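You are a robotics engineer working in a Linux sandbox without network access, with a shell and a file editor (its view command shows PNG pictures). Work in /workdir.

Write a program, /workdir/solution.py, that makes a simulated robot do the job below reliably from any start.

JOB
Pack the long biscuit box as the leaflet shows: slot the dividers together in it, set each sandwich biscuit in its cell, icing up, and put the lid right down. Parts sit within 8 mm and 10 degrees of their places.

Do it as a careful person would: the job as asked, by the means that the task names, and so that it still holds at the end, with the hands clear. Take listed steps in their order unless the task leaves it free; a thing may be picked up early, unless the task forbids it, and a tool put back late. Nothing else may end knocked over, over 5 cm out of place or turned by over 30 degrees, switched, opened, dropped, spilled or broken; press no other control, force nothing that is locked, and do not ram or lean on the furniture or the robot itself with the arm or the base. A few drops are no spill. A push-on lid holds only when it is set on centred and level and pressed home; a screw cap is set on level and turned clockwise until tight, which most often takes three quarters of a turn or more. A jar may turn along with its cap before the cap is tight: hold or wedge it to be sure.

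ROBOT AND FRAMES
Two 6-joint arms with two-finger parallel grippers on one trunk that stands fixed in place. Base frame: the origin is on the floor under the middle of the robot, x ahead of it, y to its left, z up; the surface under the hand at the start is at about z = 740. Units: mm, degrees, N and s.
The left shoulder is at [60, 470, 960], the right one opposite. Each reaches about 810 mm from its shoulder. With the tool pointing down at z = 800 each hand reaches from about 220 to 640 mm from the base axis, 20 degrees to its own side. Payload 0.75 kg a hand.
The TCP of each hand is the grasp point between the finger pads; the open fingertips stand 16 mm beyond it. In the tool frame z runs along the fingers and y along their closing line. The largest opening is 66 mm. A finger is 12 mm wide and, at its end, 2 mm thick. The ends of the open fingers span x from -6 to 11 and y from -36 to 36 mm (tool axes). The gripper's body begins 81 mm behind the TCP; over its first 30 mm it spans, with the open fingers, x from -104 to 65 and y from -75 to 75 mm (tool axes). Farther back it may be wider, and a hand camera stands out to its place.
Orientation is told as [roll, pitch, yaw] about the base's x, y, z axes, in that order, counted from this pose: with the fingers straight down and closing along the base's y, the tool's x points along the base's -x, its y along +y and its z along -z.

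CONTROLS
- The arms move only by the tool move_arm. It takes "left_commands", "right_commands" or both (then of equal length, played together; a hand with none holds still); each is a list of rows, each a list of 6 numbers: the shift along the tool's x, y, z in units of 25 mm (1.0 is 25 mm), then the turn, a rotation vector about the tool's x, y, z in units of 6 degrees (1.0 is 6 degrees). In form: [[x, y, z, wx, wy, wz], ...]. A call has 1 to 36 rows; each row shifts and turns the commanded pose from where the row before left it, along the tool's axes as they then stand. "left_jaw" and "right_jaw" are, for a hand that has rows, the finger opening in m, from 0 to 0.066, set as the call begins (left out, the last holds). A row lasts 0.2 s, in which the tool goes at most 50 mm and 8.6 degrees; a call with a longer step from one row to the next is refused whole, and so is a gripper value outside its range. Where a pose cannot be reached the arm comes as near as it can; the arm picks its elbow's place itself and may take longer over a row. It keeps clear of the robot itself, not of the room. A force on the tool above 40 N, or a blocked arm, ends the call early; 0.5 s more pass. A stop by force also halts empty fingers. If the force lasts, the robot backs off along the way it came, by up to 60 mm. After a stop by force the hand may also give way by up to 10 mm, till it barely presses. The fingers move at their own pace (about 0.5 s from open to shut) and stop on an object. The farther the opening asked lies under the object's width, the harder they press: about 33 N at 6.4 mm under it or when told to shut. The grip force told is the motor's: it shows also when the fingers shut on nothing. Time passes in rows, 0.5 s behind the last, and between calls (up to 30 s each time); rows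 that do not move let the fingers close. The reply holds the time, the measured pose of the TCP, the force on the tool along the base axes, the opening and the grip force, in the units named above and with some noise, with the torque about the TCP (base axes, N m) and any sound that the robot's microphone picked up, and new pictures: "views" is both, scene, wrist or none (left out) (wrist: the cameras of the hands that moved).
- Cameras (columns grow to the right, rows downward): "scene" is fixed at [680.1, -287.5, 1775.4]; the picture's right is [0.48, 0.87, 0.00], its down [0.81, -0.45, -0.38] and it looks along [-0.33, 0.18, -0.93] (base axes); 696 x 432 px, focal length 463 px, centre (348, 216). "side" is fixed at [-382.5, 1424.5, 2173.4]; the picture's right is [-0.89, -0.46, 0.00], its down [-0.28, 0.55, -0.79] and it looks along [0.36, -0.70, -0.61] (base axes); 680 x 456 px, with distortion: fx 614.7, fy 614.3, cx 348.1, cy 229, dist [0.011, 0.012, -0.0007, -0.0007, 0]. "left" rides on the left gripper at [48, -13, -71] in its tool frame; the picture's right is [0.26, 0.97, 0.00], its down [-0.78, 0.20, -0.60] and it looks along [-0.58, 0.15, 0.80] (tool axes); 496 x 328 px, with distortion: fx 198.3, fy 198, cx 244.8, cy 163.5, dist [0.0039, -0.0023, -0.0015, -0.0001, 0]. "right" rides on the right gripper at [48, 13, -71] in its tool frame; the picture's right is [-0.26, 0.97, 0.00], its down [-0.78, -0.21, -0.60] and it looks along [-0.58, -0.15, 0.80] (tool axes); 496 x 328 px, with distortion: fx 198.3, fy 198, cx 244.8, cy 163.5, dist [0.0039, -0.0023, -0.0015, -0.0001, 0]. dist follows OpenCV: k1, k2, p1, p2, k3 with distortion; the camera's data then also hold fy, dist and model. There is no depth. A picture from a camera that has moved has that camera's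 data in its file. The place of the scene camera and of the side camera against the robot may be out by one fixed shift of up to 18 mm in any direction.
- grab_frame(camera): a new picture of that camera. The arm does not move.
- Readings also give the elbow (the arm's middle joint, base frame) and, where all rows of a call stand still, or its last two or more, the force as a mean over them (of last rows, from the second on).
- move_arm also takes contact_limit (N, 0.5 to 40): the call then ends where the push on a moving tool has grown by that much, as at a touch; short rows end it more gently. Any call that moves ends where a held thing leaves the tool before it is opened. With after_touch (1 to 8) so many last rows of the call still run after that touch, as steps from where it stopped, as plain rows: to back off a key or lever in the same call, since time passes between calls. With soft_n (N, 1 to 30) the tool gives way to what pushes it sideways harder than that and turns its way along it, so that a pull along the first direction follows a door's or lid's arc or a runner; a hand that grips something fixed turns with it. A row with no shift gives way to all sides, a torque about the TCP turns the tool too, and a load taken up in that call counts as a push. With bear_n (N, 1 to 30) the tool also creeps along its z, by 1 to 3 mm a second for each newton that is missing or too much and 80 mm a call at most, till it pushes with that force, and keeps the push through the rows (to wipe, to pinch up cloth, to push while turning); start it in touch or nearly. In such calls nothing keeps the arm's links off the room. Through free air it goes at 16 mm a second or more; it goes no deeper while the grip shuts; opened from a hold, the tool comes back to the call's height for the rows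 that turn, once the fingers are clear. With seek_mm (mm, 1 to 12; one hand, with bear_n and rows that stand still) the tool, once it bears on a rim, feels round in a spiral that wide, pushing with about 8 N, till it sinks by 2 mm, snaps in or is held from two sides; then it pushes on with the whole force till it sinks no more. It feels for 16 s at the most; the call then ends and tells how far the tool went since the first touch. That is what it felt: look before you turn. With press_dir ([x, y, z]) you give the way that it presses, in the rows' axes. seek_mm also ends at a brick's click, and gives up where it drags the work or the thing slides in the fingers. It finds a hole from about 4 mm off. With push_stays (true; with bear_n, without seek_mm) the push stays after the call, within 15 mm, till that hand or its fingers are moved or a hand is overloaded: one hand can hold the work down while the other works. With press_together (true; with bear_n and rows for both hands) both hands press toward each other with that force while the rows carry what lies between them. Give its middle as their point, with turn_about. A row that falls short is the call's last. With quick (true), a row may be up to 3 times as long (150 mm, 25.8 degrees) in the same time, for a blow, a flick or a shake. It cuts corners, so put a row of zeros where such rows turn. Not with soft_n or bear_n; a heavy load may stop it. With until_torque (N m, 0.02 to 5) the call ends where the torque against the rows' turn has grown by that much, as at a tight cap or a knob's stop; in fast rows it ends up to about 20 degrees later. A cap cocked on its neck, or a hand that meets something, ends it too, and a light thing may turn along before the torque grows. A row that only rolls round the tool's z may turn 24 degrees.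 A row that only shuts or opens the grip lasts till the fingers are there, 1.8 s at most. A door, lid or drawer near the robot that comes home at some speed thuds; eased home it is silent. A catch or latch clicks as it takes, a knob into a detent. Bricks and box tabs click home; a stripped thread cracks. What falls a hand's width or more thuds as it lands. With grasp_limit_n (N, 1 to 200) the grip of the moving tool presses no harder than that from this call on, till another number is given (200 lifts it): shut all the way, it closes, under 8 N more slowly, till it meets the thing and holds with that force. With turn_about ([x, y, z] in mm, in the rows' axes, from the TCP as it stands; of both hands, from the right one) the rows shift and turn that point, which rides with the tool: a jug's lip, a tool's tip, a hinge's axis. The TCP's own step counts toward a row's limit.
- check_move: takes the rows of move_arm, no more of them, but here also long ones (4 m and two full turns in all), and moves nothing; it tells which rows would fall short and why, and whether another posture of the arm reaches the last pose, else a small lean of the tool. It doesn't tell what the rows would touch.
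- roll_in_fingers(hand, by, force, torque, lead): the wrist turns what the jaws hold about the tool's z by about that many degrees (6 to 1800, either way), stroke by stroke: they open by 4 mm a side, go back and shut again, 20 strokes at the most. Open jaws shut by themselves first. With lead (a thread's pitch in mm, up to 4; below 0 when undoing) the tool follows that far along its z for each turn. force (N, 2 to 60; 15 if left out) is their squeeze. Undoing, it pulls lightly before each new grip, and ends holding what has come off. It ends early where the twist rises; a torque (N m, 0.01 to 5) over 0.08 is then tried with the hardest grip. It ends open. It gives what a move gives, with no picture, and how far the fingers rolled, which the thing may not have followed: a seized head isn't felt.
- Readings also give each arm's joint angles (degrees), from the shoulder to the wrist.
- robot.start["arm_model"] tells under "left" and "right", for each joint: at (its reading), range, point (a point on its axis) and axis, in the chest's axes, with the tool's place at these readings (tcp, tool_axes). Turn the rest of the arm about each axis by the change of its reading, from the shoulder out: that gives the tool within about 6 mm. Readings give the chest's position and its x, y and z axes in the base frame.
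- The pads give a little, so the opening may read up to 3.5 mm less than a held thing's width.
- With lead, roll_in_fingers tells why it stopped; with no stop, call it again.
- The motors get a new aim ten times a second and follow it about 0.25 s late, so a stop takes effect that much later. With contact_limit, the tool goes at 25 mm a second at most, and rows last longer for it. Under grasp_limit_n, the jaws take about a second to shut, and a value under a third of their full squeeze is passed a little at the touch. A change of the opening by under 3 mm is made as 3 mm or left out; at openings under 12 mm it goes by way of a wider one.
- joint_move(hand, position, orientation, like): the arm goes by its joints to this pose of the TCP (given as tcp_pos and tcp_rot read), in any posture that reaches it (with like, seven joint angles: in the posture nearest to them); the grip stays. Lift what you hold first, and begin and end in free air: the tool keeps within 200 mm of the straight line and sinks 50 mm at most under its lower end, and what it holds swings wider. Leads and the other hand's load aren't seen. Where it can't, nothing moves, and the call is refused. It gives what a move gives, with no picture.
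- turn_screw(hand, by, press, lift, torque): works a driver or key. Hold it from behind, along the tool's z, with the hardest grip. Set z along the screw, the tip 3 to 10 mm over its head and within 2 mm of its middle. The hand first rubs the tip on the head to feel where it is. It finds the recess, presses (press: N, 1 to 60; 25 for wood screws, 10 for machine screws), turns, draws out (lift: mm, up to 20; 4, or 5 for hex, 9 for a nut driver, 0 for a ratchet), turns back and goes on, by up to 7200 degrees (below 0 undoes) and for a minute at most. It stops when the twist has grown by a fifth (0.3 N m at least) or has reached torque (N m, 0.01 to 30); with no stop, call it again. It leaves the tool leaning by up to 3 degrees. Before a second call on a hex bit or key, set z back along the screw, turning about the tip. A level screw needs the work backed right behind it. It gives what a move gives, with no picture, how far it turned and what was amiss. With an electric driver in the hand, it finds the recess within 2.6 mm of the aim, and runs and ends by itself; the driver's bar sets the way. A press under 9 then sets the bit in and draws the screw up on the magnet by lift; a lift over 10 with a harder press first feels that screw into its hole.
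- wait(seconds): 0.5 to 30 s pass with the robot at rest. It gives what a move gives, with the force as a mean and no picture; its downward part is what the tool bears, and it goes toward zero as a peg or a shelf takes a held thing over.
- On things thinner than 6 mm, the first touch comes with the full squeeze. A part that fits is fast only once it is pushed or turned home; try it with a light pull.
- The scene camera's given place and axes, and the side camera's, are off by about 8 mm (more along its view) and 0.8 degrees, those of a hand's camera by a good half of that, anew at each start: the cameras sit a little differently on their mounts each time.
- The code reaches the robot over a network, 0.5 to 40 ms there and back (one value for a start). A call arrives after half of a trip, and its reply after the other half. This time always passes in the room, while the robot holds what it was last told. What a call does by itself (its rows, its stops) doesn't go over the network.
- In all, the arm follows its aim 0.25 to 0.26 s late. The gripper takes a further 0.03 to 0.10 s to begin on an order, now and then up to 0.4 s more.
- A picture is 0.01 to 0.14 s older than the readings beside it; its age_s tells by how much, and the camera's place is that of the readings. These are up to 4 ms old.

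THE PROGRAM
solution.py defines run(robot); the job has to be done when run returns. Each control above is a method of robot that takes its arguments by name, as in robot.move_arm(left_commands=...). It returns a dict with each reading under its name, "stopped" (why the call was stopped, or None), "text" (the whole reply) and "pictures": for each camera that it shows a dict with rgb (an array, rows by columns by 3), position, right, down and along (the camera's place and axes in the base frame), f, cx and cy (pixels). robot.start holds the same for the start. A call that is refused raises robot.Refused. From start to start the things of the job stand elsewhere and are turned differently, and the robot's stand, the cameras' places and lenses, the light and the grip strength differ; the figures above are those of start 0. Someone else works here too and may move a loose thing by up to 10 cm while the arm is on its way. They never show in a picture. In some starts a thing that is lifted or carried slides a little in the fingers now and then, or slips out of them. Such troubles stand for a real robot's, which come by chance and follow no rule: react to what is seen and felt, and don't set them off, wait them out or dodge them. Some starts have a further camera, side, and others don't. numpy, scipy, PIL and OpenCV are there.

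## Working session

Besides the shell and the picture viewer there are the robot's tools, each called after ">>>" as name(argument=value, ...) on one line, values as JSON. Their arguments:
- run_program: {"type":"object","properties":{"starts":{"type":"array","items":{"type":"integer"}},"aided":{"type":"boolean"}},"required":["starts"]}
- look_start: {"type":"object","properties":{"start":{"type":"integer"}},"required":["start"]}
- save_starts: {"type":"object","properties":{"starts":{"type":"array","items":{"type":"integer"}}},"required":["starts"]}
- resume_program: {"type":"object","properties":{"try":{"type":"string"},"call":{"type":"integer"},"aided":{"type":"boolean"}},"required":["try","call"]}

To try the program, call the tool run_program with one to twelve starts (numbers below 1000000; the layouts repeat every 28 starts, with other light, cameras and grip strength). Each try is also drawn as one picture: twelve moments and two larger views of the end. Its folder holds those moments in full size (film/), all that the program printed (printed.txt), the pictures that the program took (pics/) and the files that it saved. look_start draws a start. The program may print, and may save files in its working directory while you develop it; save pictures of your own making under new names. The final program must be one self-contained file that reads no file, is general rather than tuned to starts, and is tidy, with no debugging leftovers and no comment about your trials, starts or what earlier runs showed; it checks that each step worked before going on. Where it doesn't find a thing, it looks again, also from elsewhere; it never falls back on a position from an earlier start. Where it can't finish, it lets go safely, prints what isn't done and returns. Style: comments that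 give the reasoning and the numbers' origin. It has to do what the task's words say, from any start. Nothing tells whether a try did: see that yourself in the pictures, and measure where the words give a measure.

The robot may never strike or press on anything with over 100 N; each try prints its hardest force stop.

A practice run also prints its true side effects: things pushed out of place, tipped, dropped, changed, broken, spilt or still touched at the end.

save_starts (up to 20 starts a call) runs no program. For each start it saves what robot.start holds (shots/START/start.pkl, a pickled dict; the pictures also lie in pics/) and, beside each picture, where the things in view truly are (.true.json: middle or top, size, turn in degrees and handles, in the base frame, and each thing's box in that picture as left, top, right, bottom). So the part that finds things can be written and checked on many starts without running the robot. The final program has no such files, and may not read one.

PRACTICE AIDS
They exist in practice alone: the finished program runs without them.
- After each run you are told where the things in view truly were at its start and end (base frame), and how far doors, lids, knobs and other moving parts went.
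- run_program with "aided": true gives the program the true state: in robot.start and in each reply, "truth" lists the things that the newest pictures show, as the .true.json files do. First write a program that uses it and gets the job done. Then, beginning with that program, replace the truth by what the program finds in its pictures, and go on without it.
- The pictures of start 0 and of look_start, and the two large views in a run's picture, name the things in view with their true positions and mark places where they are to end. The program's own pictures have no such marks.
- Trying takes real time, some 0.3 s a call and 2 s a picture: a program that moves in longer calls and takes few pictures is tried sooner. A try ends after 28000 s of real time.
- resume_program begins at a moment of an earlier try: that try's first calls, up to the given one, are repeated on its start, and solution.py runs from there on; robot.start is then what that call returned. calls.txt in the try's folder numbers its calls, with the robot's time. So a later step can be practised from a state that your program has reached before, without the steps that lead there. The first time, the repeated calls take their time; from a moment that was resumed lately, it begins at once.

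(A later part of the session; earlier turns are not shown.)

```bash
cd /workdir && cp -r src src_v046 && cat tools/build.sh && tools/build.sh src/*.py && wc -l src/*.py solution.py && python3 -c "import ast;ast.parse(open('solution.py').read())" && ls
```

```text
#!/bin/bash
# build.sh [extra files...] : concatenates the library and the given files into solution.py
cd /workdir; cat "$@" > solution.py; python3 -m py_compile solution.py && wc -l solution.py
1583 solution.py
    89 src/10_geometry.py
    35 src/20_arm.py
   275 src/30_vision.py
    51 src/40_hand.py
   125 src/50_things.py
   265 src/60_control.py
   327 src/70_table.py
   347 src/80_job.py
    69 src/90_run.py
  1583 solution.py
  3166 total
__pycache__
pics
runs
shots
solution.py
src
src_old1
src_v027
src_v028
src_v029
src_v046
start0
tools
v
```

```bash
cd /workdir && cat src/60_control.py
```

```text
# ---------------------------------------------------------------------------------------------
# Moving and looking with one arm.
# ---------------------------------------------------------------------------------------------

FULL_STRETCH = 604.0
JOINT_RANGE = np.array([(-175, 175), (-104, 70), (2, 178), (-175, 175), (-105, 126), (-175, 175)])
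PARK = {"left": flat(300, 420, 960, 0) @ DOWN, "right": flat(320, -440, 960, 0) @ DOWN}
# The robot keeps knuckles and camera off its own bench, which check_move puts at x = 171.
BENCH_EDGE, BENCH_TOP = 176.0, 865.0
HAND_CORNERS = [(x, y, -30) for x in (-25, 25) for y in (-59, 59)] + [(65, -20, -81), (65, 20, -81)]
# Friction lets each joint trail its aim by about this much, either way, and the arm sags. At the
# shoulder both grow with the reach; these are the values at 480 mm.
TRAIL = np.array([0.2, 0.72, 0.4, 0.12, 0.12, 0.28])
SAG = np.array([0.0, -1.0, -0.4, 0.0, -0.1, 0.0])
LEAST_STEP = np.array([0.05, 0.1, 0.1, 0.15, 0.15, 0.15])
# The true joint angles differ from the read ones by a fixed part and a part that varies with the
# posture (standard deviations, degrees).
FIXED_ERROR = np.array([0.7, 0.7, 0.7, 3.0, 3.0, 3.0])
VARYING_ERROR = np.array([0.15, 0.3, 0.3, 0.6, 0.6, 0.6])


class Trouble(Exception):
    """A step didn't work."""


def between(side, A, B, part):
    """A pose on the way from A to B. The wrist goes straight, so it stays within reach, and the
    hand turns the way round that the last joint allows."""
    wrists, yaws, leans = [], [], []
    for T in (A, B):
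        q = joints(side, T)
        wrists.append(T[:3, 3] - WRIST_TO_TCP * T[:3, 2])
        yaws.append(q[0] - q[5] + wrap(yaw_of(T @ DOWN) - q[0] + q[5]))
        leans.append(unstep(turn("z", -yaws[-1]) @ T @ DOWN) * (0, 0, 0, 1, 1, 1))
    wrist, yaw, lean, height = ((1 - part) * a + part * b for a, b in (wrists, yaws, leans, (A[2, 3], B[2, 3])))
    T = turn("z", yaw) @ step(lean) @ DOWN
    T[:3, 3] = *(wrist + WRIST_TO_TCP * T[:3, 2])[:2], height
    return T


class Hand:
    """One arm. Poses given to it and told by it are true ones, as far as it has learnt them."""

    def __init__(self, robot, side):
        self.robot, self.side = robot, side
        self.unlearn()
        self.sag = SAG
        self.mount = self.view = None
        self.held = self.grip = self.width = self.source = None
        self.note(robot.start)
        self.anchor(joints(side, PARK[side]))

    def unlearn(self):
        """Knows nothing yet of the joints' error: its fixed part, its present value and its spread."""
        self.fixed, self.offset, self.spread, self.seen_at = None, np.zeros(6), np.diag(FIXED_ERROR ** 2), None

    def note(self, reply):
        self.reply = reply
        angles = Rotation.from_euler("xyz", reply[self.side + "_tcp_rot"], degrees=True)
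        self.read = pose(reply[self.side + "_tcp_pos"], angles.as_matrix()) @ DOWN
        self.q = joints(self.side, self.read)
        self.opening, self.squeeze = reply[self.side + "_opening"], reply[self.side + "_grip_force"]

    @property
    def T(self):
        return forward(self.side, self.q + self.offset)

    def reaches(self, T, margin=0.0):
        """Whether the arm can take a pose, with a margin in mm or, at most of the joints, in degrees."""
        q, corners = joints(self.side, T), apply(T, HAND_CORNERS)
        spare = 2 + margin * np.array([1, 0.2, 1, 1, 1, 1])
        return (stretch(self.side, T) < FULL_STRETCH - margin and q[4] > 5
                and ((corners[:, 0] > BENCH_EDGE + margin) | (corners[:, 2] > BENCH_TOP + margin)).all()
                and (np.abs(q - JOINT_RANGE.mean(axis=1)) < np.ptp(JOINT_RANGE, axis=1) / 2 - spare).all())

    def load(self, T):
        return np.array([1, apart(T, pose(SHOULDER[self.side])) / 480, 1, 1, 1, 1])

    def idle(self):
        """The aim at which the arm rests where it is."""
        return self.q + self.load(self.read) * self.sag

    def anchor(self, aim):
        """Rows count from the commanded pose, which no reading tells and which slowly strays from
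        their sum. A move by the joints, in free air, makes it known."""
        T = forward(self.side, aim) @ DOWN
        angles = Rotation.from_matrix(T[:3, :3]).as_euler("xyz", degrees=True)
        self.note(self.robot.joint_move(hand=self.side, position=T[:3, 3].tolist(), orientation=angles.tolist(),
                                        like=self.reply[self.side + "_joint angles"]))
        self.aim = aim

    def play(self, aims, jaw=None, **options):
        """Sends a row for each of these joint aims. Tells whether they all ran."""
        rows = []
        for a, b in zip([self.aim] + aims, aims):
            whole = unstep(inv(forward(self.side, a)) @ forward(self.side, b))
            parts = np.linspace(0, 1, int(max(norm(whole[:3]) / 48, norm(whole[3:]) / 8)) + 2)
            poses = [forward(self.side, a + part * (b - a)) for part in parts]
            rows += [(unstep(inv(A) @ B) / (25, 25, 25, 6, 6, 6)).tolist() for A, B in zip(poses, poses[1:])]
        if jaw is not None:
            options[self.side + "_jaw"] = jaw / 1000
        for first in range(0, len(rows), 36):
            self.note(self.robot.move_arm(**{self.side + "_commands": rows[first:first + 36]}, **options))
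            if self.reply["stopped"]:
                # The robot then aims to stay where it has got to.
                self.aim = self.idle()
                return False
        self.aim = aims[-1]
        return True

    def move(self, *goals, pace=30.0, touching=False, jaw=None):
        """Goes through the goals at up to pace mm a row, each joint aimed ahead by its trail."""
        path, A = [], self.T
        for B in goals:
            if not self.reaches(B):
                raise Trouble(f"the {self.side} arm can't reach {B[:3, 3].round()}")
            probe = [between(self.side, A, B, part) for part in np.linspace(0, 1, 13)]
            moves = np.array([unstep(inv(a) @ b) for a, b in zip(probe, probe[1:])])
            rows = 12 * max(norm(moves[:, :3]).max() / pace, norm(moves[:, 3:]).max() / min(pace / 4, 6.0))
            parts = np.linspace(0, 1, int(rows) + 2)[1:]
            if B is goals[-1]:
                # A joint that is eased to rest ends the same way behind its aim each time.
                parts = np.r_[parts[:-1], 1 - parts[0] * np.array([0.4, 0.12, 0.0])]
            path += [between(self.side, A, B, part) for part in parts]
            A = B
        track = np.array([self.q] + [joints(self.side, T) - self.offset for T in path])
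        ways = np.zeros_like(track)
        for j in range(6):
            # Between its turning points a joint goes one way. One that has next to no way to go is
            # aimed at the middle of its play, where it stays put.
            steps = np.diff(track[:, j])
            turns = np.r_[0, np.flatnonzero(steps[1:] * steps[:-1] <= 0) + 1, len(steps)]
            for a, b in zip(turns, turns[1:]):
                if abs(track[b, j] - track[a, j]) > LEAST_STEP[j]:
                    ways[a + 1:b + 1, j] = np.sign(steps[a])
        done = self.play([q + self.load(T) * (self.sag + way * TRAIL) for q, way, T in zip(track[1:], ways[1:], path)], jaw)
        if done and not touching:
            # Each move ends with a millimetre or so of chance error, so only part of a miss is learnt.
            self.sag = np.clip(self.sag + 0.3 * (track[-1] - self.q), SAG - 1, SAG + 1)
            done = norm(self.T[:3, 3] - A[:3, 3]) < 15
        return done

    def settle(self, T, within, points=((0, 0, TIP),), tries=6):
        """Comes down on T again and again, till some points of the tool rest close enough to their places.

        A small step alone would stick or overshoot; a run-up from above repeats to half a millimetre.
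        """
        for _ in range(tries):
            miss = apply(self.T, points) - apply(T, points)
            if norm(miss[:, :2]).max() < within and np.abs(miss[:, 2]).max() < 2 * within + 0.3:
                break
            self.move(shift(z=5) @ T, T, pace=2.5)

    def relax(self):
        """Aims each joint within its friction of where it is, so that the arm presses on nothing."""
        play = 0.7 * self.load(self.read) * TRAIL
        self.play([np.clip(self.aim, self.idle() - play, self.idle() + play)])

    def wait(self, seconds):
        self.note(self.robot.wait(seconds=seconds))

    def set_jaw(self, opening, **options):
        self.play([self.aim] * 2, opening, **options)

    def shut(self, force=200.0):
        """Shuts the fingers. Each order drives them a step further into a soft thing, so it is
        repeated only while they hardly press."""
        for _ in range(3):
            self.set_jaw(0.0, grasp_limit_n=force)
            self.wait(1.0)
            if self.squeeze > 0.8:
                break

    def holds(self):
        """Fingers that have lost their thing go on shutting."""
        return self.opening > 0.5 * self.width

    def strain(self, T):
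        """How awkward a pose is: near full stretch, near the end of the roll, or with the wrist
        straight, where its two rolls work against each other."""
        if not self.reaches(T, 7):
            return np.inf
        q = joints(self.side, T)
        return ((max(stretch(self.side, T) - 545, 0) / 25) ** 2 + (q[5] / 130) ** 4 + (q[3] / 70) ** 2
                + (max(30 - q[4], 0) / 10) ** 2)

    def look(self):
        """A new picture. What was learnt of the arm's error in another posture fades."""
        self.play([self.aim], views="wrist")
        view = self.view = View(self.reply["pictures"][self.side])
        if self.mount is None:
            mount, share = find_mount(view, inv(self.read) @ view.T, self.opening)
            if share < 0.7:
                return None
            self.mount = mount
        if self.seen_at is not None:
            keep = np.exp(-norm(self.q - self.seen_at) / 30)
            if self.fixed is not None:
                self.offset = self.fixed + keep * (self.offset - self.fixed)
                self.spread = keep ** 2 * self.spread[:6, :6]
            self.spread[:6, :6] += np.diag(2 * (1 - keep ** 2) * VARYING_ERROR ** 2 + 0.03 ** 2)
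        self.seen_at = self.q
        view.T = self.T @ self.mount
        hide_fingers(view, self.mount, self.opening)
        return view

    def locate(self, thing, T, others, doubt, least):
        """Measures, in the last picture, a thing that stands about at T, and the arm's own error
        with it. doubt tells how far its x, y, z and yaw may be out; None goes on from the last
        measurement of a thing that has stayed put. Tells whether the least share of it showed."""
        prior = self.spread if doubt is None else block_diag(self.spread[:6, :6], np.diag(doubt) ** 2)
        root = np.linalg.cholesky(prior)
        # Close up, the box's own walls may not fix its place along them; the dividers' tops do.
        cards = [other for other in others if thing.kind is BOX and other.seat is not None and other.kind in (LONG, SHORT)]
        matched = [(thing.kind.shape, thing.T)] + [(card.kind.shape.crest(), card.T) for card in cards]
        passive = [(other.kind.shape, other.T) for other in others if other not in cards]

        def seen(v, shapes):
            x = root @ v
            U = inv(forward(self.side, self.q + self.offset + x[:6]) @ self.mount) @ T @ flat(*x[6:]) @ inv(thing.T)
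            return [(shape, U @ place) for shape, place in shapes]

        def covers(v):
            return seen(v, passive) + ([(self.held.kind.shape, inv(self.mount) @ self.grip)] if self.held else [])

        reaches = (20, 14, 9, 5, 3, 2) if thing.kind.radius > 30 else (14, 9, 5, 3, 2)
        fit = None
        # A long thing's sides fit well even where its ends don't, so a poor fit is tried from farther along.
        for along in (0, -16, 16) if thing.kind.radius > 100 and doubt is not None else (0,):
            if fit is None or fit.share < 0.8:
                trial = fit_outline(self.view, lambda v: seen(v, matched), np.ones(10), covers, reaches,
                                    np.linalg.solve(root, along * np.eye(10)[7]))
                fit = trial if fit is None or trial.share > fit.share + 0.05 else fit
        # A fit that has to bend the arm by over 4.5 standard deviations lies on the wrong edges.
        if fit.share < least or fit.matched < max(25, 48 * least) or norm(fit.x[:10 if doubt is None else 6]) > 4.5:
            return False
        x = root @ fit.x
        self.spread = root @ np.linalg.inv(np.eye(10) + fit.information) @ root.T
        self.offset = self.offset + x[:6]
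        self.view.T = self.T @ self.mount
        thing.T = T @ flat(*x[6:])
        return True

    def locate_held(self, others, doubt):
        """Measures, in the last picture, how the held thing sits in the fingers. doubt is the play
        that a grip leaves it; in case it has slid, a much wider play is tried as well."""
        covers = [(other.kind.shape, inv(self.view.T) @ other.T) for other in others]
        kind = self.held.kind
        # A biscuit is soft: it shows as narrow as the opening, and a little longer for that.
        narrow = min(self.opening / breadth(kind, inv(self.grip)), 1) if kind in BISCUITS else 1
        squash = about(self.grip[:3, 3] * (1, 0, 1), np.diag([narrow ** -0.3, narrow, 1, 1]))

        def grip(x):
            return about((0, 0, TIP), step(x)) @ self.grip

        near, far = (fit_outline(self.view, lambda x: [(kind.shape, inv(self.mount) @ squash @ grip(x))],
                                 np.multiply(doubt, wider), lambda x: covers, reaches)
                     for wider, reaches in ((1, (12, 8, 5, 3, 2)), (4, (30, 24, 18, 12, 8, 5, 3, 2))))
        fit = far if far.share > max(near.share + 0.15, 0.6) and far.matched > near.matched + 3 else near
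        # Much of the outline may be lost in the hand's shadow or against a like colour.
        if fit.share < 0.3 or fit.matched < 8:
            return False
        self.grip = grip(fit.x)
        self.held.T = self.T @ self.grip
        return True
```

```bash
cd /workdir && cat src/70_table.py
```

```text
# ---------------------------------------------------------------------------------------------
# Finding things, taking them and carrying them.
# ---------------------------------------------------------------------------------------------

# Spots to look at in a search. A picture from 300 mm covers some 200 mm ahead and 500 mm across.
SPOTS = {"left": [(x, y) for x in (450, 300, 600) for y in (190, -50, 420)],
         "right": [(x, y) for x in (420, 560, 280) for y in (-130, -430, 50)]}
# Nothing of the job stands higher than the box, so all is carried over this level.
CLEAR = TABLE + RIM + 14
OPEN = 66.0


def pinch(x, y, z, yaw, lean):
    """A tool pose whose pads, 4 mm above their tips, meet at a point. A lean about the closing
    line draws the wrist back to the camera's side and leaves the pads upright."""
    return flat(x, y, z, yaw) @ turn("y", -lean) @ DOWN @ shift(-1.7, 0, 4 - TIP)


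def easiest(hand, options, *stations, lift=48.0):
    """Of (cost, tool pose on a thing) options, the one that is easiest at all the thing's stations
    and at the height lift over them."""
    costs = [cost + max(hand.strain(shift(z=z) @ S @ G) for S in stations for z in {0, lift}) for cost, G in options]
    return min(costs), options[int(np.argmin(costs))][1]


def cheapest(plans):
    return min(plans, key=lambda plan: plan[0])


def over(thing, T, margin=0.0):
    """Whether T lies over the footprint of the box or of the lid."""
    return (np.abs((inv(thing.T) @ T)[:2, 3]) < np.array([57, 135]) + margin).all()


class Table:
    """What is known of the things on the table, and the two hands that work there."""

    def __init__(self, robot):
        self.hands = self.right, self.left = Hand(robot, "right"), Hand(robot, "left")
        self.things, self.lost, self.searches = [], {}, 0
        self.box = self.front = self.spots = None
        self.nudge = np.eye(4)

    def packed(self):
        return [thing for thing in self.things if thing.seat is not None]

    def loose(self, kind):
        return [thing for thing in self.things if thing.kind is kind and thing.seat is None]

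    def holder(self):
        return next((hand for hand in self.hands if hand.held), None)

    def around(self, thing):
        """The things that may cover this one in a picture."""
        return [other for other in self.things if other not in (thing, self.left.held, self.right.held)
                and apart(other.T, thing.T) < other.kind.radius + thing.kind.radius + 40]

    def forget(self, thing):
        """The next search for this kind of thing begins where this one has got lost."""
        self.things.remove(thing)
        self.lost[thing.kind] = thing.T[:2, 3]

    def carry(self, hand, *goals, **how):
        """Moves, and makes sure that the arm got through and still holds what it held."""
        done = hand.move(*goals, **how)
        stop = hand.reply["stopped"] or "it is held back"
        if hand.held:
            thing = hand.held
            thing.T = hand.T @ hand.grip
            if not done:
                hand.wait(1.5)
            if not hand.holds():
                hand.held = None
                self.forget(thing)
                raise Trouble(f"the {thing.kind.name} has slipped out of the fingers")
        if not done:
            raise Trouble(f"the {hand.side} arm has stopped short: {stop}")

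    def rise(self, hand):
        """Lifts the fingertips, and what they hold, straight up over everything."""
        for attempt in range(3):
            low = apply(hand.T, (0, 0, TIP))[2]
            if hand.held:
                low = min(low, apply(hand.T @ hand.grip, hand.held.kind.shape.corners)[:, 2].min())
            if low < CLEAR - 5:
                if attempt:
                    # So far behind its aim, the arm isn't aimed where it is thought to be.
                    hand.aim = hand.idle()
                self.carry(hand, shift(z=CLEAR - low) @ hand.T, pace=8, touching=True)

    def park(self, hand):
        if apart(hand.T, PARK[hand.side]) > 30:
            self.rise(hand)
            self.carry(hand, PARK[hand.side], pace=45)

    def travel(self, hand, T):
        """Goes to T over everything, with the other hand out of the way. Empty fingers open wide."""
        self.park(self.left if hand is self.right else self.right)
        self.rise(hand)
        self.carry(hand, T, pace=25 if hand.held else 45, jaw=None if hand.held else OPEN)

    def overlook(self, hand, point, distance=300.0, yaw=0.0):
        """Shows a point to the hand's camera, 18 degrees off the fingers' line, where they hide nothing."""
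        ray = np.array([-np.sin(np.radians(18)), 0, np.cos(np.radians(18))])
        options = []
        for turned, lean in itertools.product(range(-90, 91, 15), range(-10, 50, 5)):
            T = turn("z", yaw + turned) @ turn("y", -lean) @ DOWN @ pose((-48, 0, 71) - distance * ray)
            options.append(((turned / 45) ** 2 + (lean / 20) ** 2, T))
        cost, T = easiest(hand, options, pose(point), lift=0)
        if np.isfinite(cost):
            self.travel(hand, pose(point) @ T)
            return hand.look()

    def taken(self, kind, T, sought=None):
        """Whether a thing of this kind is already known at T."""
        return any(other.kind is kind and other is not sought and apart(other.T, T) < 20 for other in self.things)

    def candidates(self, view, kind, base, middle, radius, sought=None):
        """search(), without the places of the other things that are known."""
        found = []
        for score, T in search(view, kind, base, middle, radius):
            # Box and lid are both pink frames, but only the lid has a white ribbon across it.
            ribbon = sample(view.share("card"), view.pixels(apply(T, [(x, 0, LID_HEIGHT) for x in range(-40, 41, 5)])))
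            mistaken = kind in (BOX, LID) and (ribbon.mean() > 0.6) != (kind is LID)
            if kind is SHORT and over(self.box, T, 10):
                # In the box, only what stands across its middle part isn't a piece of the long divider.
                place = inv(self.box.T) @ T
                mistaken = abs(wrap(yaw_of(place), 180)) > 45 or abs(place[1, 3]) > 2 * PITCH
            # Till the arms are calibrated, a picture is laid flat at a wrong slant and matches less well.
            if score > (0.5 if self.box else 0.3) and not mistaken and not self.taken(kind, T, sought):
                found.append(T)
        return found

    def spot(self, hand, kind, base, middle, most=1, astray=False):
        """Adds the things of a kind that the hand's last picture shows well to those known.
        One that has gone astray may lie on the table, on tray or mat, or at any height in the box."""
        found = []
        for T in self.candidates(hand.view, kind, base, middle, 200)[:most + 3]:
            level_doubt = 0.5 if not astray else 8.0 if over(self.box, T, 10) else 3.0
            thing = Thing(kind, facing(kind, T, self.front or 0), level_doubt)
            # The shaded foot of a short divider may blend into the mat.
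            least = 0.56 if kind is SHORT else 0.72
            if (len(found) < most and hand.view.shows(hand.view.pixels(apply(T, kind.shape.points))).mean() > 0.7
                    and hand.locate(thing, thing.T, self.around(thing), (25, 25, level_doubt, 10), least)
                    and not self.taken(thing.kind, thing.T)):
                self.things.append(thing)
                found.append(thing)
        return found

    def find(self, hand, kind, base, near, most=1):
        """The loose things of a kind, or the one that has got lost, which may lie at any height.
        Looks near a point from three sides, and then all over the table, till such a thing shows."""
        found, bases, astray = self.loose(kind), [base], kind in self.lost
        if astray:
            near, found, bases = self.lost.pop(kind), [], [base, TABLE + RIM - 10]
            hand = self.left if near[1] > 0 else self.right
        spots = sorted(SPOTS[hand.side], key=lambda spot: norm(np.array(spot) - near))
        # No two searches in a row look from the same side.
        self.searches += not found
        for spot, yaw in [(near, 0), (near, 55), (near, -55)] + [(spot, 0) for spot in spots]:
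            if not found and self.overlook(hand, (*spot, TABLE), yaw=yaw + 20 * (self.searches % 3 - 1)):
                for base in bases:
                    found = found or self.spot(hand, kind, base, spot, most, astray)
        if not found:
            if astray and over(self.box, shift(*near)):
                # Nothing may be packed on top of it.
                self.lost[kind] = near
            raise Trouble(f"no {kind.name} is to be seen")
        return found

    def see(self, hand, thing):
        """Measures a thing in the hand's last picture: where it was, or else somewhere near."""
        before, doubt = thing.T, (15, 15, thing.level_doubt, 10)
        # Seen edge on, little more of a divider shows than its top.
        found = hand.locate(thing, before, self.around(thing), doubt, 0.4 if thing.kind is SHORT else 0.5)
        if not found:
            for T in self.candidates(hand.view, thing.kind, before[2, 3], before[:2, 3], thing.kind.radius, thing)[:3]:
                found = found or hand.locate(thing, facing(thing.kind, T, yaw_of(before)), self.around(thing), doubt, 0.65)
        # A fit may slip by one flute of a round biscuit.
        thing.T = facing(thing.kind, thing.T, yaw_of(before))
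        if found and thing is self.box:
            for part in self.packed():
                part.T = thing.T @ inv(before) @ part.T
        return found

    def see_box(self, hand):
        """Looks for the box from farther off, and from more than one side if need be."""
        near = self.box.T[:2, 3]
        for offset, yaw in (((0, 0), 0), ((0, 0), 45), ((0, 0), -45), ((70, 0), 0), ((-70, 0), 0)):
            if self.overlook(hand, (*(near + offset), TABLE), 280, yaw) and self.see(hand, self.box):
                return
        raise Trouble("the box isn't to be seen")

    def calibrate(self, hand, near):
        """Learns an arm's fixed error from views of the box, which is level and of known size."""
        self.things.clear()
        hand.unlearn()
        box, views = self.find(hand, BOX, TABLE, near)[0], 0
        for y, distance, yaw in ((0, 230, 0), (60, 200, -45), (-60, 200, 45), (0, 280, 20), (0, 260, -20)):
            if views < 3 and self.overlook(hand, apply(box.T, (0, y, RIM)), distance, yaw):
                views += hand.locate(box, box.T, [], None, 0.55)
        if views < 2:
            raise Trouble(f"the box doesn't show clearly to the {hand.side} camera")
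        hand.fixed = hand.offset
        return box

    def get_bearings(self):
        """Calibrates both arms. An error at the waist can't be told from the place of the box, so
        the two waists are turned till both arms agree on that place."""
        right = self.calibrate(self.right, SPOTS["right"][0])
        left = self.box = self.calibrate(self.left, right.T[:2, 3])
        levers = [np.cross((0, 0, 1), box.T[:3, 3] - SHOULDER[side])[:2] for box, side in ((left, "left"), (right, "right"))]
        turns = np.degrees(np.linalg.solve(np.c_[levers[0], -levers[1]], (right.T - left.T)[:2, 3]))
        # A greater difference than the waists can have means that the box was moved in between.
        if np.abs(turns).max() < 3.5 * FIXED_ERROR[0]:
            for hand, angle in zip((self.left, self.right), turns):
                hand.fixed = hand.offset = hand.offset + (angle, 0, 0, 0, 0, 0)
            self.box.T = about(SHOULDER["left"], turn("z", turns[0])) @ left.T

    def approach(self, hand, thing, grip, opening):
        """Brings the fingers, at this opening, to a pose on a thing that is measured just before."""
        first = thing.T
        self.rise(hand)
        with contextlib.suppress(hand.robot.Refused):
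            hand.anchor(hand.idle())
        for _ in range(3):
            before = thing.T
            self.travel(hand, shift(z=32) @ before @ grip)
            if not (hand.look() and self.see(hand, thing)):
                if thing is self.box:
                    self.see_box(hand)
                else:
                    self.forget(thing)
                raise Trouble(f"the {thing.kind.name} isn't where it was")
            if apart(before, thing.T) < 8 and abs(wrap(yaw_of(before) - yaw_of(thing.T))) < 8:
                break
        if apart(first, thing.T) > 40:
            raise Trouble(f"the {thing.kind.name} has been moved")
        T = thing.T @ grip
        self.carry(hand, shift(z=16) @ T, pace=5, jaw=opening)
        hand.settle(shift(z=16) @ T, 1.0)
        self.carry(hand, T, pace=3, touching=True)
        if hand.T[2, 3] > T[2, 3] + 5:
            raise Trouble(f"the fingers don't get down to the {thing.kind.name}")
        hand.settle(T, 1.5, tries=2)

    def take(self, hand, thing, grip, opening, widths, force=200.0):
        """Grips a thing and lifts it. The fingers must stop between the two widths."""
        self.approach(hand, thing, grip, opening)
        hand.shut(force)
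        if not widths[0] < hand.opening < widths[1]:
            hand.set_jaw(opening)
            raise Trouble(f"the fingers have missed the {thing.kind.name}")
        hand.held, hand.grip, hand.width, hand.source = thing, inv(grip), hand.opening, thing.T
        self.rise(hand)

    def put(self, hand, *places, **how):
        """Carries the held thing through these poses in the box's frame."""
        self.carry(hand, *(self.box.T @ place @ inv(hand.grip) for place in places), **how)

    def steady(self, hand, place, within):
        """settle() for the held thing's outermost points, at a pose in the box's frame."""
        hand.settle(self.box.T @ place @ inv(hand.grip), within, apply(hand.grip, hand.held.kind.shape.corners))

    def inspect(self, hand, doubt, box=True):
        """Measures the held thing and the box in one picture; gives the one's pose in the other."""
        if not (hand.look() and hand.locate_held(self.around(hand.held), doubt)):
            raise Trouble(f"the {hand.held.kind.name} doesn't show in the fingers")
        if box and not self.see(hand, self.box):
            self.see_box(hand)
            raise Trouble("the box isn't where it was")
        hand.held.T = hand.T @ hand.grip
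        return inv(self.box.T) @ hand.held.T

    def offer(self, hand, place, doubt):
        """Brings the held thing to a pose over the box, and measures both from there."""
        for _ in range(4):
            self.travel(hand, self.box.T @ place @ inv(hand.grip))
            if norm(unstep(inv(place) @ self.inspect(hand, doubt))) < 7:
                return
        raise Trouble("the box doesn't stay put")

    def let_go(self, hand, opening, rest):
        """Opens the fingers and draws them out. The thing is taken to have come to rest at rest."""
        # An arm that still pressed would spring forward as the grip opens.
        hand.relax()
        hand.set_jaw(opening)
        hand.held.T, hand.held = rest, None
        self.rise(hand)

    def set_down(self, hand, rest, doubt=None):
        """Sets the held thing down at a pose in the open; with a doubt, it is measured first."""
        self.travel(hand, shift(z=max(CLEAR - rest[2, 3], 14)) @ rest @ inv(hand.grip))
        if doubt and hand.look():
            hand.locate_held(self.around(hand.held), doubt)
        self.carry(hand, shift(z=0.5) @ rest @ inv(hand.grip), pace=4, touching=True)
        self.let_go(hand, min(hand.width + 20, OPEN), rest)

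    def measure(self, hand, part):
        """The pose in the box's frame, tilted or not, of a packed part that lies in its seat or
        somewhat above it; None if it doesn't show so in the hand's last picture."""
        box = inv(hand.view.T) @ self.box.T
        covers = [(other.kind.shape, inv(hand.view.T) @ other.T) for other in self.around(part)]
        guesses = [part.seat, shift(z=10) @ part.seat]
        if part.kind is SHORT:
            guesses += [part.seat @ turn("z", angle) for angle in (-12, 12)]
        fits = [fit_outline(hand.view, lambda x: [(part.kind.shape, box @ guess @ step(x))],
                            (3, 3, 2, 2, 2, 5), lambda x: covers, (9, 5, 3, 2)) for guess in guesses]
        # The seat is the likeliest, so another guess has to fit clearly better.
        best = int(np.argmax([fit.share - 0.1 * (i > 0) for i, fit in enumerate(fits)]))
        return guesses[best] @ step(fits[best].x) if fits[best].share > 0.5 and fits[best].matched > 15 else None

    def clearing(self):
        """Spots of bare table before the box. Each hand looks, as glare and shadow move with it."""
        x, y = np.meshgrid(np.arange(140, 520, 2.0), np.arange(-180, 180, 2.0), indexing="ij")
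        bare = np.zeros(x.shape, bool)
        for hand in self.hands:
            view = self.overlook(hand, (self.box.T[0, 3] - 110, 0, TABLE), 280)
            if view:
                pixels = view.pixels(np.stack([x, y, 0 * x + TABLE], axis=-1))
                wood = view.shows(pixels) & (sample(view.share("wood"), pixels) > 0.5)
                lit = sample(view.smooth, pixels).max(axis=-1)
                # The floor beyond the edge is brown too, but lies in the dark.
                bare |= wood & (lit > 0.5 * np.percentile(np.r_[lit[wood], 0], 80))
        room = 2 * cv2.distanceTransform(np.pad(cv2.medianBlur(bare.astype(np.uint8), 5), 1), cv2.DIST_L2, 5)[1:-1, 1:-1]
        return np.stack([x, y, room], axis=-1)[::5, ::5][room[::5, ::5] > 20]
```

```bash
cd /workdir && cat src/80_job.py src/90_run.py
```

```text
# ---------------------------------------------------------------------------------------------
# Checking what has been packed.
# ---------------------------------------------------------------------------------------------

# How far a part may be from its seat: sideways, in height, tilted and turned. These lie inside the
# job's 8 mm and 10 degrees by what a picture may err. The lid may have pushed the box along.
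LIMITS = {LONG: (4, 3.5, 1.8, 2), SHORT: (5, 4, 5, 7.5), LID: (25, 4, 2, 8),
          HEART: (7.5, 5, 8, 9), FLOWER: (7.5, 5, 8, 9), ROUND: (7.5, 5, 8, 16)}


def faults(kind, seat, found):
    error = inv(seat) @ found
    return np.abs([norm(error[:2, 3]), error[2, 3], tilt_of(error), yaw_of(error)]) > LIMITS[kind]


def examine(table, hand, part):
    """Where a packed part lies in the box; None if it doesn't show. The hand's last picture serves
    first. A fault is believed only when a second view shows one too."""
    seen = []
    for yaw in (None, 0, 50, -50):
        if yaw is None or (table.overlook(hand, part.T[:3, 3], 200, yaw) and (part.kind is LID or table.see(hand, table.box))):
            found = table.measure(hand, part)
            if found is not None:
                seen.append(found)
                if len(seen) == 2 or not faults(part.kind, part.seat, found).any():
                    break
    return seen[-1] if seen else None


def glance(table, hand, box=True):
    """Looks down past the opened fingers."""
    hand.set_jaw(OPEN)
    hand.look()
    if box and not table.see(hand, table.box):
        table.see_box(hand)


def confirm(table, hand, part):
    """Makes sure that a part sits in its seat. One that doesn't counts as loose again."""
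    found = examine(table, hand, part)
    # A swivelled divider narrows the cells beside it, which matters till they are filled.
    swivel = 4.5 if any(kind in BISCUITS and apart(seat, part.seat) < PITCH for kind, seat in undone(table)) else 7.5
    for _ in range(2 if part.kind is SHORT else 0):
        if found is not None and not faults(SHORT, part.seat, found)[:3].any() and abs(yaw_of(found)) > swivel:
            square_up(table, part.seat)
            found = examine(table, table.right, part)
    if found is None:
        table.forget(part)
        raise Trouble(f"the {part.kind.name} doesn't show in its place")
    if faults(part.kind, part.seat, found).any():
        part.T, part.seat, part.level_doubt = table.box.T @ found, None, 2.0
        raise Trouble(f"the {part.kind.name} doesn't sit right")
    if part.kind is SHORT:
        part.T = table.box.T @ part.seat @ turn("z", yaw_of(found))


# ---------------------------------------------------------------------------------------------
# The dividers.
# ---------------------------------------------------------------------------------------------

# The pads square up a card between them, so it can only slide and turn in its own plane.
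CARD_PLAY = (3, 0.4, 3, 0.5, 2, 0.5)
CARD_OPENING = 20.0
ASKEW = 23.0
# The greatest strain() at which the arm still steers a card into its slot.
EASY = 6.5
CARD_GRIPS = {LONG: [((lean / 15) ** 2, pinch(0, -100, CARD_HEIGHT - 8, 90, lean)) for lean in (0, 10, 20, 30)],
              SHORT: [((lean / 20) ** 2, pinch(-22 + lean / 6, 0, CARD_HEIGHT - 7, 0, lean)) for lean in range(0, 46, 5)]}


def draw_box(table, draw):
    """Shifts the box, by the long divider in it."""
    hand = table.right
    _, grip = easiest(hand, CARD_GRIPS[LONG], table.box.T)
    table.approach(hand, table.box, shift(z=FLOOR) @ grip, CARD_OPENING)
    hand.shut()
    table.carry(hand, pose(draw) @ hand.T, pace=3, touching=True)
    hand.relax()
    hand.set_jaw(CARD_OPENING)
    table.rise(hand)
    table.see_box(hand)


def fetch_card(table, kind, seat):
    """The dividers stand on the mat to the right of the box, the short ones behind the long one."""
    hand = table.right
    cards = table.find(hand, kind, MAT, table.box.T[:2, 3] + (-30 if kind is LONG else 100, -330), 4)

    def plan(draw=(0, 0, 0)):
        """The easiest grip, were the box shifted by draw. A divider is the same from either end."""
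        goal = pose(draw) @ table.box.T @ seat
        return cheapest((*easiest(hand, CARD_GRIPS[kind], T, goal, goal @ turn("z", ASKEW * (kind is SHORT))), card, T)
                        for card in cards for T in (card.T, card.T @ turn("z", 180)))

    if kind is SHORT and plan()[0] > EASY:
        # The slot lies out of easy reach, so the box is drawn just far enough toward the shoulder.
        way = (SHOULDER[hand.side] - table.box.T[:3, 3]) * (1, 1, 0)
        draws = [far * way / norm(way) for far in (15, 25, 35, 42)]
        draw_box(table, next((draw for draw in draws if plan(draw)[0] < EASY - 0.5), draws[-1]))
    cost, grip, card, card.T = plan()
    if not np.isfinite(cost):
        raise Trouble(f"no grip reaches both the {kind.name} and its place")
    table.take(hand, card, grip, CARD_OPENING, (0.3, 4.0))


def insert_long(table, hand, seat):
    """The long divider has 1 mm of play all round, less than the arm's error over its length. So
    it is held near its right end, where the camera sees it, and its left end is dipped in first
    and slid into the corner, which then guides it."""
    def slanted(x, y, z, yaw, dip):
        return shift(x, y, z) @ about((0, -128, 0), turn("z", yaw) @ turn("x", -dip))

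    # The fingers hide the far end, so against the box a picture tells little about the slant.
    play = np.multiply(CARD_PLAY, (1, 1, 1, 1, 0.1, 1))
    table.offer(hand, slanted(0, -8, RIM + 16, -1.5, 0), CARD_PLAY)
    table.put(hand, slanted(0, -8, RIM + 18, -1.5, 2), slanted(0, -8, RIM + 4, -1.5, 4.2), pace=4)
    table.put(hand, slanted(-1, -4, RIM + 4, 0, 4.2), slanted(-1, 1, RIM + 4, 0, 4.2), pace=2, touching=True)
    table.inspect(hand, play)
    table.put(hand, slanted(-1, 1.2, RIM + 7, -0.2, 4.2), slanted(-1, 1.2, RIM - 7, -0.2, 3), pace=2, touching=True)
    table.inspect(hand, play)
    # Drawn back, the far end is free of the wall, where its friction would have a long lever.
    table.put(hand, slanted(0, -1.5, RIM - 10, 0, 3), shift(0, -1, -1) @ seat, pace=3, touching=True)
    if apply(inv(table.box.T) @ hand.held.T, (0, -100, 0))[2] > FLOOR + 4:
        raise Trouble("the long divider doesn't go down")
    return CARD_OPENING


def insert_short(table, hand, seat):
    """A short divider goes past the rim askew, which gives its ends 4 mm of room, and is then
    turned square, so that the walls centre it over the funnel of the long divider's slot."""
    y = seat[1, 3]
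    table.offer(hand, flat(0, y, RIM + 14, ASKEW), CARD_PLAY)
    table.put(hand, flat(0, y, RIM + 3, ASKEW), pace=4)
    table.steady(hand, flat(0, y, RIM + 3, ASKEW), 1.5)
    table.put(hand, flat(0, y, RIM - 6, ASKEW), pace=3, touching=True)
    for _ in range(3):
        table.put(hand, flat(0, y, RIM - 8, 0), pace=10, touching=True)
        table.inspect(hand, CARD_PLAY)
        # The two slots meet 12 mm over the seat. The card sticks on the funnel, unless it is waggled.
        table.put(hand, shift(z=15) @ seat, pace=2.5, touching=True)
        table.steady(hand, shift(z=15) @ seat, 1.2)
        table.put(hand, *(shift(0, aside, z) @ seat for aside, z in ((0, 11), (-2, 9), (2, 7), (-2, 5), (0, 3))),
                  pace=1.5, touching=True)
        if (inv(table.box.T @ seat) @ hand.held.T)[2, 3] < 7:
            table.put(hand, shift(z=-2) @ seat, pace=2.5, touching=True)
            return CARD_OPENING
    raise Trouble("the short divider doesn't go into its slot")


def square_up(table, seat):
    """A short divider can swivel in its slot. A pinch on its top edge, above the biscuits, sets it square."""
    hand = table.right
    _, grip = easiest(hand, CARD_GRIPS[SHORT], table.box.T @ seat)
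    # Near the cells' corners the biscuits leave room for the fingertips.
    x, _, z = apply(grip, WEDGE[:4]).T
    table.approach(hand, table.box, shift(-14 - x.mean(), 0, CARD_HEIGHT - 4 - z.min()) @ seat @ grip, 17.0)
    hand.shut()
    hand.set_jaw(14.0)
    table.rise(hand)
    glance(table, hand)


# ---------------------------------------------------------------------------------------------
# The biscuits.
# ---------------------------------------------------------------------------------------------

# Where the pads find two faces opposite each other: x, y and the tool's yaw.
HOLDS = {HEART: [(x, y, yaw + half) for half in (0, 180) for x, y, yaw in ((6.6, 0, 0), (2, -3.8, 44), (2, 3.8, -44))],
         FLOWER: [(0, 0, yaw) for yaw in range(30, 360, 60)],
         ROUND: [(0, 0, yaw) for yaw in range(0, 360, 15)]}
# Well under the 7 N that dent baked goods, as the fingers pass their limit at the touch.
GENTLE = 2.5
BISCUIT_PLAY = (3, 2, 2, 2, 3, 5)


def fall(kind, grip, place):
    """How far the opened fingers have to stay above their grip on a biscuit at this pose in the
    box, so that each clears the walls of the cell that it dips into by 1.2 mm."""
    edges = np.vstack([WEDGE[:4] + part * (WEDGE[4:] - WEDGE[:4]) for part in np.linspace(0, 0.7, 35)])
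    height = 0.0
    for side in (1, -1):
        points = apply(place @ grip, on_finger(edges, side, breadth(kind, grip) + 3))
        x, y, _ = points[:4].mean(axis=0)
        middle = np.copysign(PITCH / 2, x), PITCH * np.clip(np.round(y / PITCH), -2, 2)
        top = np.where((np.abs(points[:, :2]) > (50, 126)).any(axis=1), RIM, FLOOR + CARD_HEIGHT)
        height = np.max(top - points[:, 2], where=(np.abs(points[:, :2] - middle) > 23.8).any(axis=1), initial=height)
    return height


def biscuit_grips(kind, *places):
    """Grips on a biscuit, the dearer the less deep they get at these poses in the box. Leaning by
    over 35 degrees there, the hand's camera would hit the rim."""
    options = []
    for (x, y, yaw), lean in itertools.product(HOLDS[kind], range(0, 36 if places else 50, 7)):
        grip = pinch(x, y, BISCUIT_HEIGHT - 4, yaw, lean)
        options.append(((lean / 20) ** 2 + sum((fall(kind, grip, place) / 7) ** 2 for place in places), grip))
    return options


def in_box(table, thing):
    """A list of the thing's pose in the box, which is empty if it lies elsewhere."""
    return [inv(table.box.T) @ thing.T] if over(table.box, thing.T) else []


def take_biscuit(table, hand, biscuit, grip):
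    width = breadth(biscuit.kind, grip)
    opening = width + 17
    for place in in_box(table, biscuit):
        # In a cell the fingers have just room, and only near the top.
        grip, opening = shift(z=min(fall(biscuit.kind, grip, place), 4)) @ grip, width + 4
    # A biscuit is soft, and gives by up to 8 mm.
    table.take(hand, biscuit, grip, opening, (width - 13, width + 4), GENTLE)


def take_stock(table):
    """Finds the biscuits on the tray to the left. They stand alike, so the hearts tell how all face."""
    hearts = table.find(table.left, HEART, TRAY, SPOTS["left"][0], 4)
    table.front = np.median([yaw_of(heart.T) for heart in hearts])
    for yaw in (None, 0, 55, -55):
        wanted = {kind: sum(k is kind for k, _ in PLAN) - len(table.loose(kind)) for kind in BISCUITS}
        middle = np.mean([thing.T[:2, 3] for kind in BISCUITS for thing in table.loose(kind)], axis=0)
        if any(wanted.values()) and (yaw is None or table.overlook(table.left, (*middle, TABLE), 270, yaw)):
            for kind, most in wanted.items():
                table.spot(table.left, kind, TRAY, middle, most)
    # From afar, the flutes of a round biscuit are too fine to tell its turn.
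    for biscuit in table.loose(ROUND):
        biscuit.T = flat(*biscuit.T[:3, 3], table.front)


def hand_over(table, biscuit, taker, options, goal):
    """Where no arm reaches both the biscuit and its cell, the other one sets it down half way."""
    giver = table.left if taker is table.right else table.right
    if table.spots is None:
        table.spots = table.clearing()
    spots = []
    for x, y, room in table.spots:
        S = shift(x, y, TABLE)
        # 40 mm are room for the open fingers beside a wall.
        if not any(over(thing, S, 40) if thing.kind in (BOX, LID) else apart(thing.T, S) < 62
                   for thing in table.things if thing is not biscuit and thing.seat is None):
            far = max(norm(S[:2, 3] - shoulder[:2]) for shoulder in SHOULDER.values())
            spots.append(((max(32 - room, 0) / 4) ** 2 + (max(far - 530, 0) / 30) ** 2 + (max(265 - x, 0) / 12) ** 2, S))
    gives = biscuit_grips(biscuit.kind, *in_box(table, biscuit))
    gives, takes = ([option for option in grips if np.isfinite(hand.strain(T @ option[1]))] or grips
                    for hand, grips, T in ((giver, gives, biscuit.T), (taker, options, goal)))
    plans = [(np.inf, None, None)]
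    for tried, (cost, spot) in enumerate(sorted(spots, key=lambda spot: spot[0])[:45:3]):
        if tried >= 3 and np.isfinite(cheapest(plans)[0]):
            break
        for rest in (spot @ turn("z", yaw) for yaw in range(-180, 180, 30)):
            giving, grip = easiest(giver, gives, biscuit.T, rest)
            plans.append((cost + giving + easiest(taker, takes, rest, goal)[0], grip, rest))
    _, grip, rest = cheapest(plans)
    if grip is None:
        table.spots = None
        raise Trouble("there is no room on the table to hand a biscuit over")
    take_biscuit(table, giver, biscuit, grip)
    table.set_down(giver, rest, BISCUIT_PLAY)


def fetch_biscuit(table, kind, cell):
    if table.front is None:
        take_stock(table)
    loose = table.find(table.left, kind, TRAY, SPOTS["left"][0])
    # One that has gone astray in the box comes first, alone.
    loose = [thing for thing in loose if in_box(table, thing)][:1] or loose
    options, goal = biscuit_grips(kind, cell, *in_box(table, loose[0])), table.box.T @ cell
    plans = [(*easiest(hand, options, thing.T, goal), hand, thing) for hand in table.hands for thing in loose]
    # Other things being equal, the biscuits that the right arm can reach are kept for its cells.
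    cost, grip, hand, biscuit = min(plans, key=lambda plan: plan[0] - plan[3].T[1, 3] / 300)
    if cost > (1e3 if in_box(table, biscuit) else 7):
        options = biscuit_grips(kind, cell)
        hand = min(table.hands, key=lambda hand: easiest(hand, options, goal)[0])
        biscuit = max(loose, key=lambda thing: apart(thing.T, pose(SHOULDER[hand.side])))
        hand_over(table, biscuit, hand, options, goal)
        _, grip = easiest(hand, options, biscuit.T, goal)
    take_biscuit(table, hand, biscuit, grip)


def insert_biscuit(table, hand, cell):
    kind, above = hand.held.kind, shift(z=RIM) @ table.nudge @ cell
    table.offer(hand, shift(z=10) @ above, BISCUIT_PLAY)
    table.put(hand, above, pace=3)
    table.steady(hand, above, 1.2)
    grip, low = hand.grip, shift(z=fall(kind, inv(hand.grip), cell) + 0.5 - RIM) @ above
    table.put(hand, low, pace=4, touching=True)
    found, hand.grip = table.inspect(hand, BISCUIT_PLAY, box=False), grip
    if faults(kind, low, found)[1:3].any():
        # It has swivelled in the fingers, away from the wall. Set down, it stands level again.
        table.nudge = pose(np.r_[found[:2, 2], 0] * 3 / max(norm(found[:2, 2]), 0.15))
        table.set_down(hand, shift(z=2) @ hand.source)
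        raise Trouble(f"the {kind.name} has caught on a wall")
    table.nudge = np.eye(4)
    return breadth(kind, inv(grip)) + 3


# ---------------------------------------------------------------------------------------------
# The lid.
# ---------------------------------------------------------------------------------------------

LID_PLAY = (4, 2, 3, 1.5, 3, 2)
# The bow is 46 mm long and 30 wide. It is best held by its ends, else by two of its corners.
LID_GRIPS = [(cost + (lean / 25) ** 2, pinch(0, 0, LID_HEIGHT + 7 + lean / 15, yaw, lean))
             for yaw, cost in ((0, 0), (33, 2), (-33, 2)) for lean in range(0, 49, 4)]
# The opening beforehand, the widths between which the fingers have to stop, and their force.
BOW_GRIP = OPEN, (38, 60), 25.0


def fetch_lid(table, kind, seat):
    if not table.loose(LID) and LID not in table.lost:
        # A last look at everything, before it is covered.
        table.see_box(table.right)
        for part in table.packed():
            confirm(table, table.right, part)
    lid = table.find(table.right, LID, TABLE, table.box.T[:2, 3] + (150, 0))[0]

    def plan(*places):
        return cheapest((*easiest(hand, LID_GRIPS, lid.T, table.box.T @ place), hand, table.box.T @ place)
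                        for hand in table.hands for place in places)

    if plan(seat)[0] > 4 and not in_box(table, lid):
        # A grip that reaches so far is a poor one for fitting the lid: it is laid across the box first.
        _, grip, hand, rest = plan(*(flat(0, 0, RIM, yaw) for yaw in (-55, -40, -25, 25, 40, 55)))
        table.take(hand, lid, grip, *BOW_GRIP)
        table.set_down(hand, rest, LID_PLAY)
    _, grip, hand, _ = plan(seat)
    table.take(hand, lid, grip, *BOW_GRIP)


def insert_lid(table, hand, seat):
    """The lid has 1.5 mm of play, so one corner is hooked over the box's corner first and drawn
    against it; the rest then comes down square."""
    def hooked(out, z, slant):
        return shift(-out, -out, z) @ about((-57, -135, 0), turn("x", 1.7 * slant) @ turn("y", -4 * slant))

    table.offer(hand, hooked(5, RIM + 12, 0), LID_PLAY)
    table.put(hand, hooked(5, RIM + 12, 1), hooked(5, RIM + 2, 1), pace=3)
    table.inspect(hand, LID_PLAY)
    table.put(hand, hooked(5, RIM + 5, 1), hooked(5, RIM - 6, 1), pace=2.5, touching=True)
    table.put(hand, hooked(-2.5, RIM - 6, 1), pace=2, touching=True)
    table.put(hand, hooked(-1.5, RIM - 8, 0), pace=2, touching=True)
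    # Aimed 6 mm too deep, the soft arm presses it home with some 6 N.
    table.put(hand, shift(z=-6) @ seat, pace=2, touching=True)
    if faults(LID, seat, table.inspect(hand, LID_PLAY, box=False))[1:3].any():
        raise Trouble("the lid doesn't go down")
    return OPEN


# ---------------------------------------------------------------------------------------------
# The job.
# ---------------------------------------------------------------------------------------------

# The leaflet's steps, as parts and their seats in the box: the long divider, the short ones, the
# back row of biscuits and the front row, each from the left, and the lid.
ROWS = {26: (HEART, FLOWER, ROUND, HEART, FLOWER), -26: (FLOWER, HEART, ROUND, FLOWER, HEART)}
# The long divider's bent ends take 3 mm off two of the corner cells, which shifts their middles.
TABS = {(26, 4): 1.5, (-26, 0): -1.5}
PLAN = ([(LONG, shift(z=FLOOR))] + [(SHORT, shift(0, (1.5 - i) * PITCH, FLOOR)) for i in range(4)]
        + [(kind, shift(x, (2 - i) * PITCH + TABS.get((x, i), 0), FLOOR))
           for x, row in ROWS.items() for i, kind in enumerate(row)]
        + [(LID, shift(z=RIM + 2 - LID_HEIGHT))])
WAYS = {LONG: (fetch_card, insert_long), SHORT: (fetch_card, insert_short), LID: (fetch_lid, insert_lid),
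        **{kind: (fetch_biscuit, insert_biscuit) for kind in BISCUITS}}


def undone(table):
    return [(kind, seat) for kind, seat in PLAN if not any(part.seat is seat for part in table.packed())]


def pack(table, kind, seat):
    """One step of the leaflet. After a failed attempt the part may still be in a hand."""
    fetch, insert = WAYS[kind]
    if not table.holder():
        fetch(table, kind, seat)
    hand = table.holder()
    part = hand.held
    opening = insert(table, hand, seat)
    part.seat, part.level_doubt = seat, 0.5
    table.let_go(hand, opening, table.box.T @ seat)
    glance(table, hand, box=kind is not LID)
    # The fingers may have swivelled a short divider beside a biscuit's cell.
    beside = [card for card in table.packed() if kind in BISCUITS and card.kind is SHORT and apart(card.seat, seat) < PITCH]
    for checked in [part] + beside:
        confirm(table, hand, checked)


def put_back(table):
    """Sets what a hand holds down where it came from."""
    hand = table.holder()
    if hand:
        table.set_down(hand, hand.source, BISCUIT_PLAY)


def run(robot):
    table = Table(robot)
    troubles = in_a_row = 0
    while undone(table) and in_a_row < 6 and troubles < 20:
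        try:
            # After two failures a new grip may help, but a divider wouldn't stand up again.
            if in_a_row in (2, 4) and undone(table)[0][0] not in CARD_GRIPS:
                put_back(table)
            if table.box is None:
                table.get_bearings()
            pack(table, *undone(table)[0])
            in_a_row = 0
        except (Trouble, robot.Refused) as trouble:
            print(f"Trouble: {trouble}.")
            troubles, in_a_row = troubles + 1, in_a_row + 1
    for finish in (put_back, lambda table: table.park(table.right), lambda table: table.park(table.left)):
        try:
            finish(table)
        except (Trouble, robot.Refused) as trouble:
            print(f"Trouble: {trouble}.")
    left_out = ", ".join(kind.name for kind, _ in undone(table))
    print(f"Not done. Still to be packed: {left_out}." if left_out else "The box is packed and its lid is down.")
```

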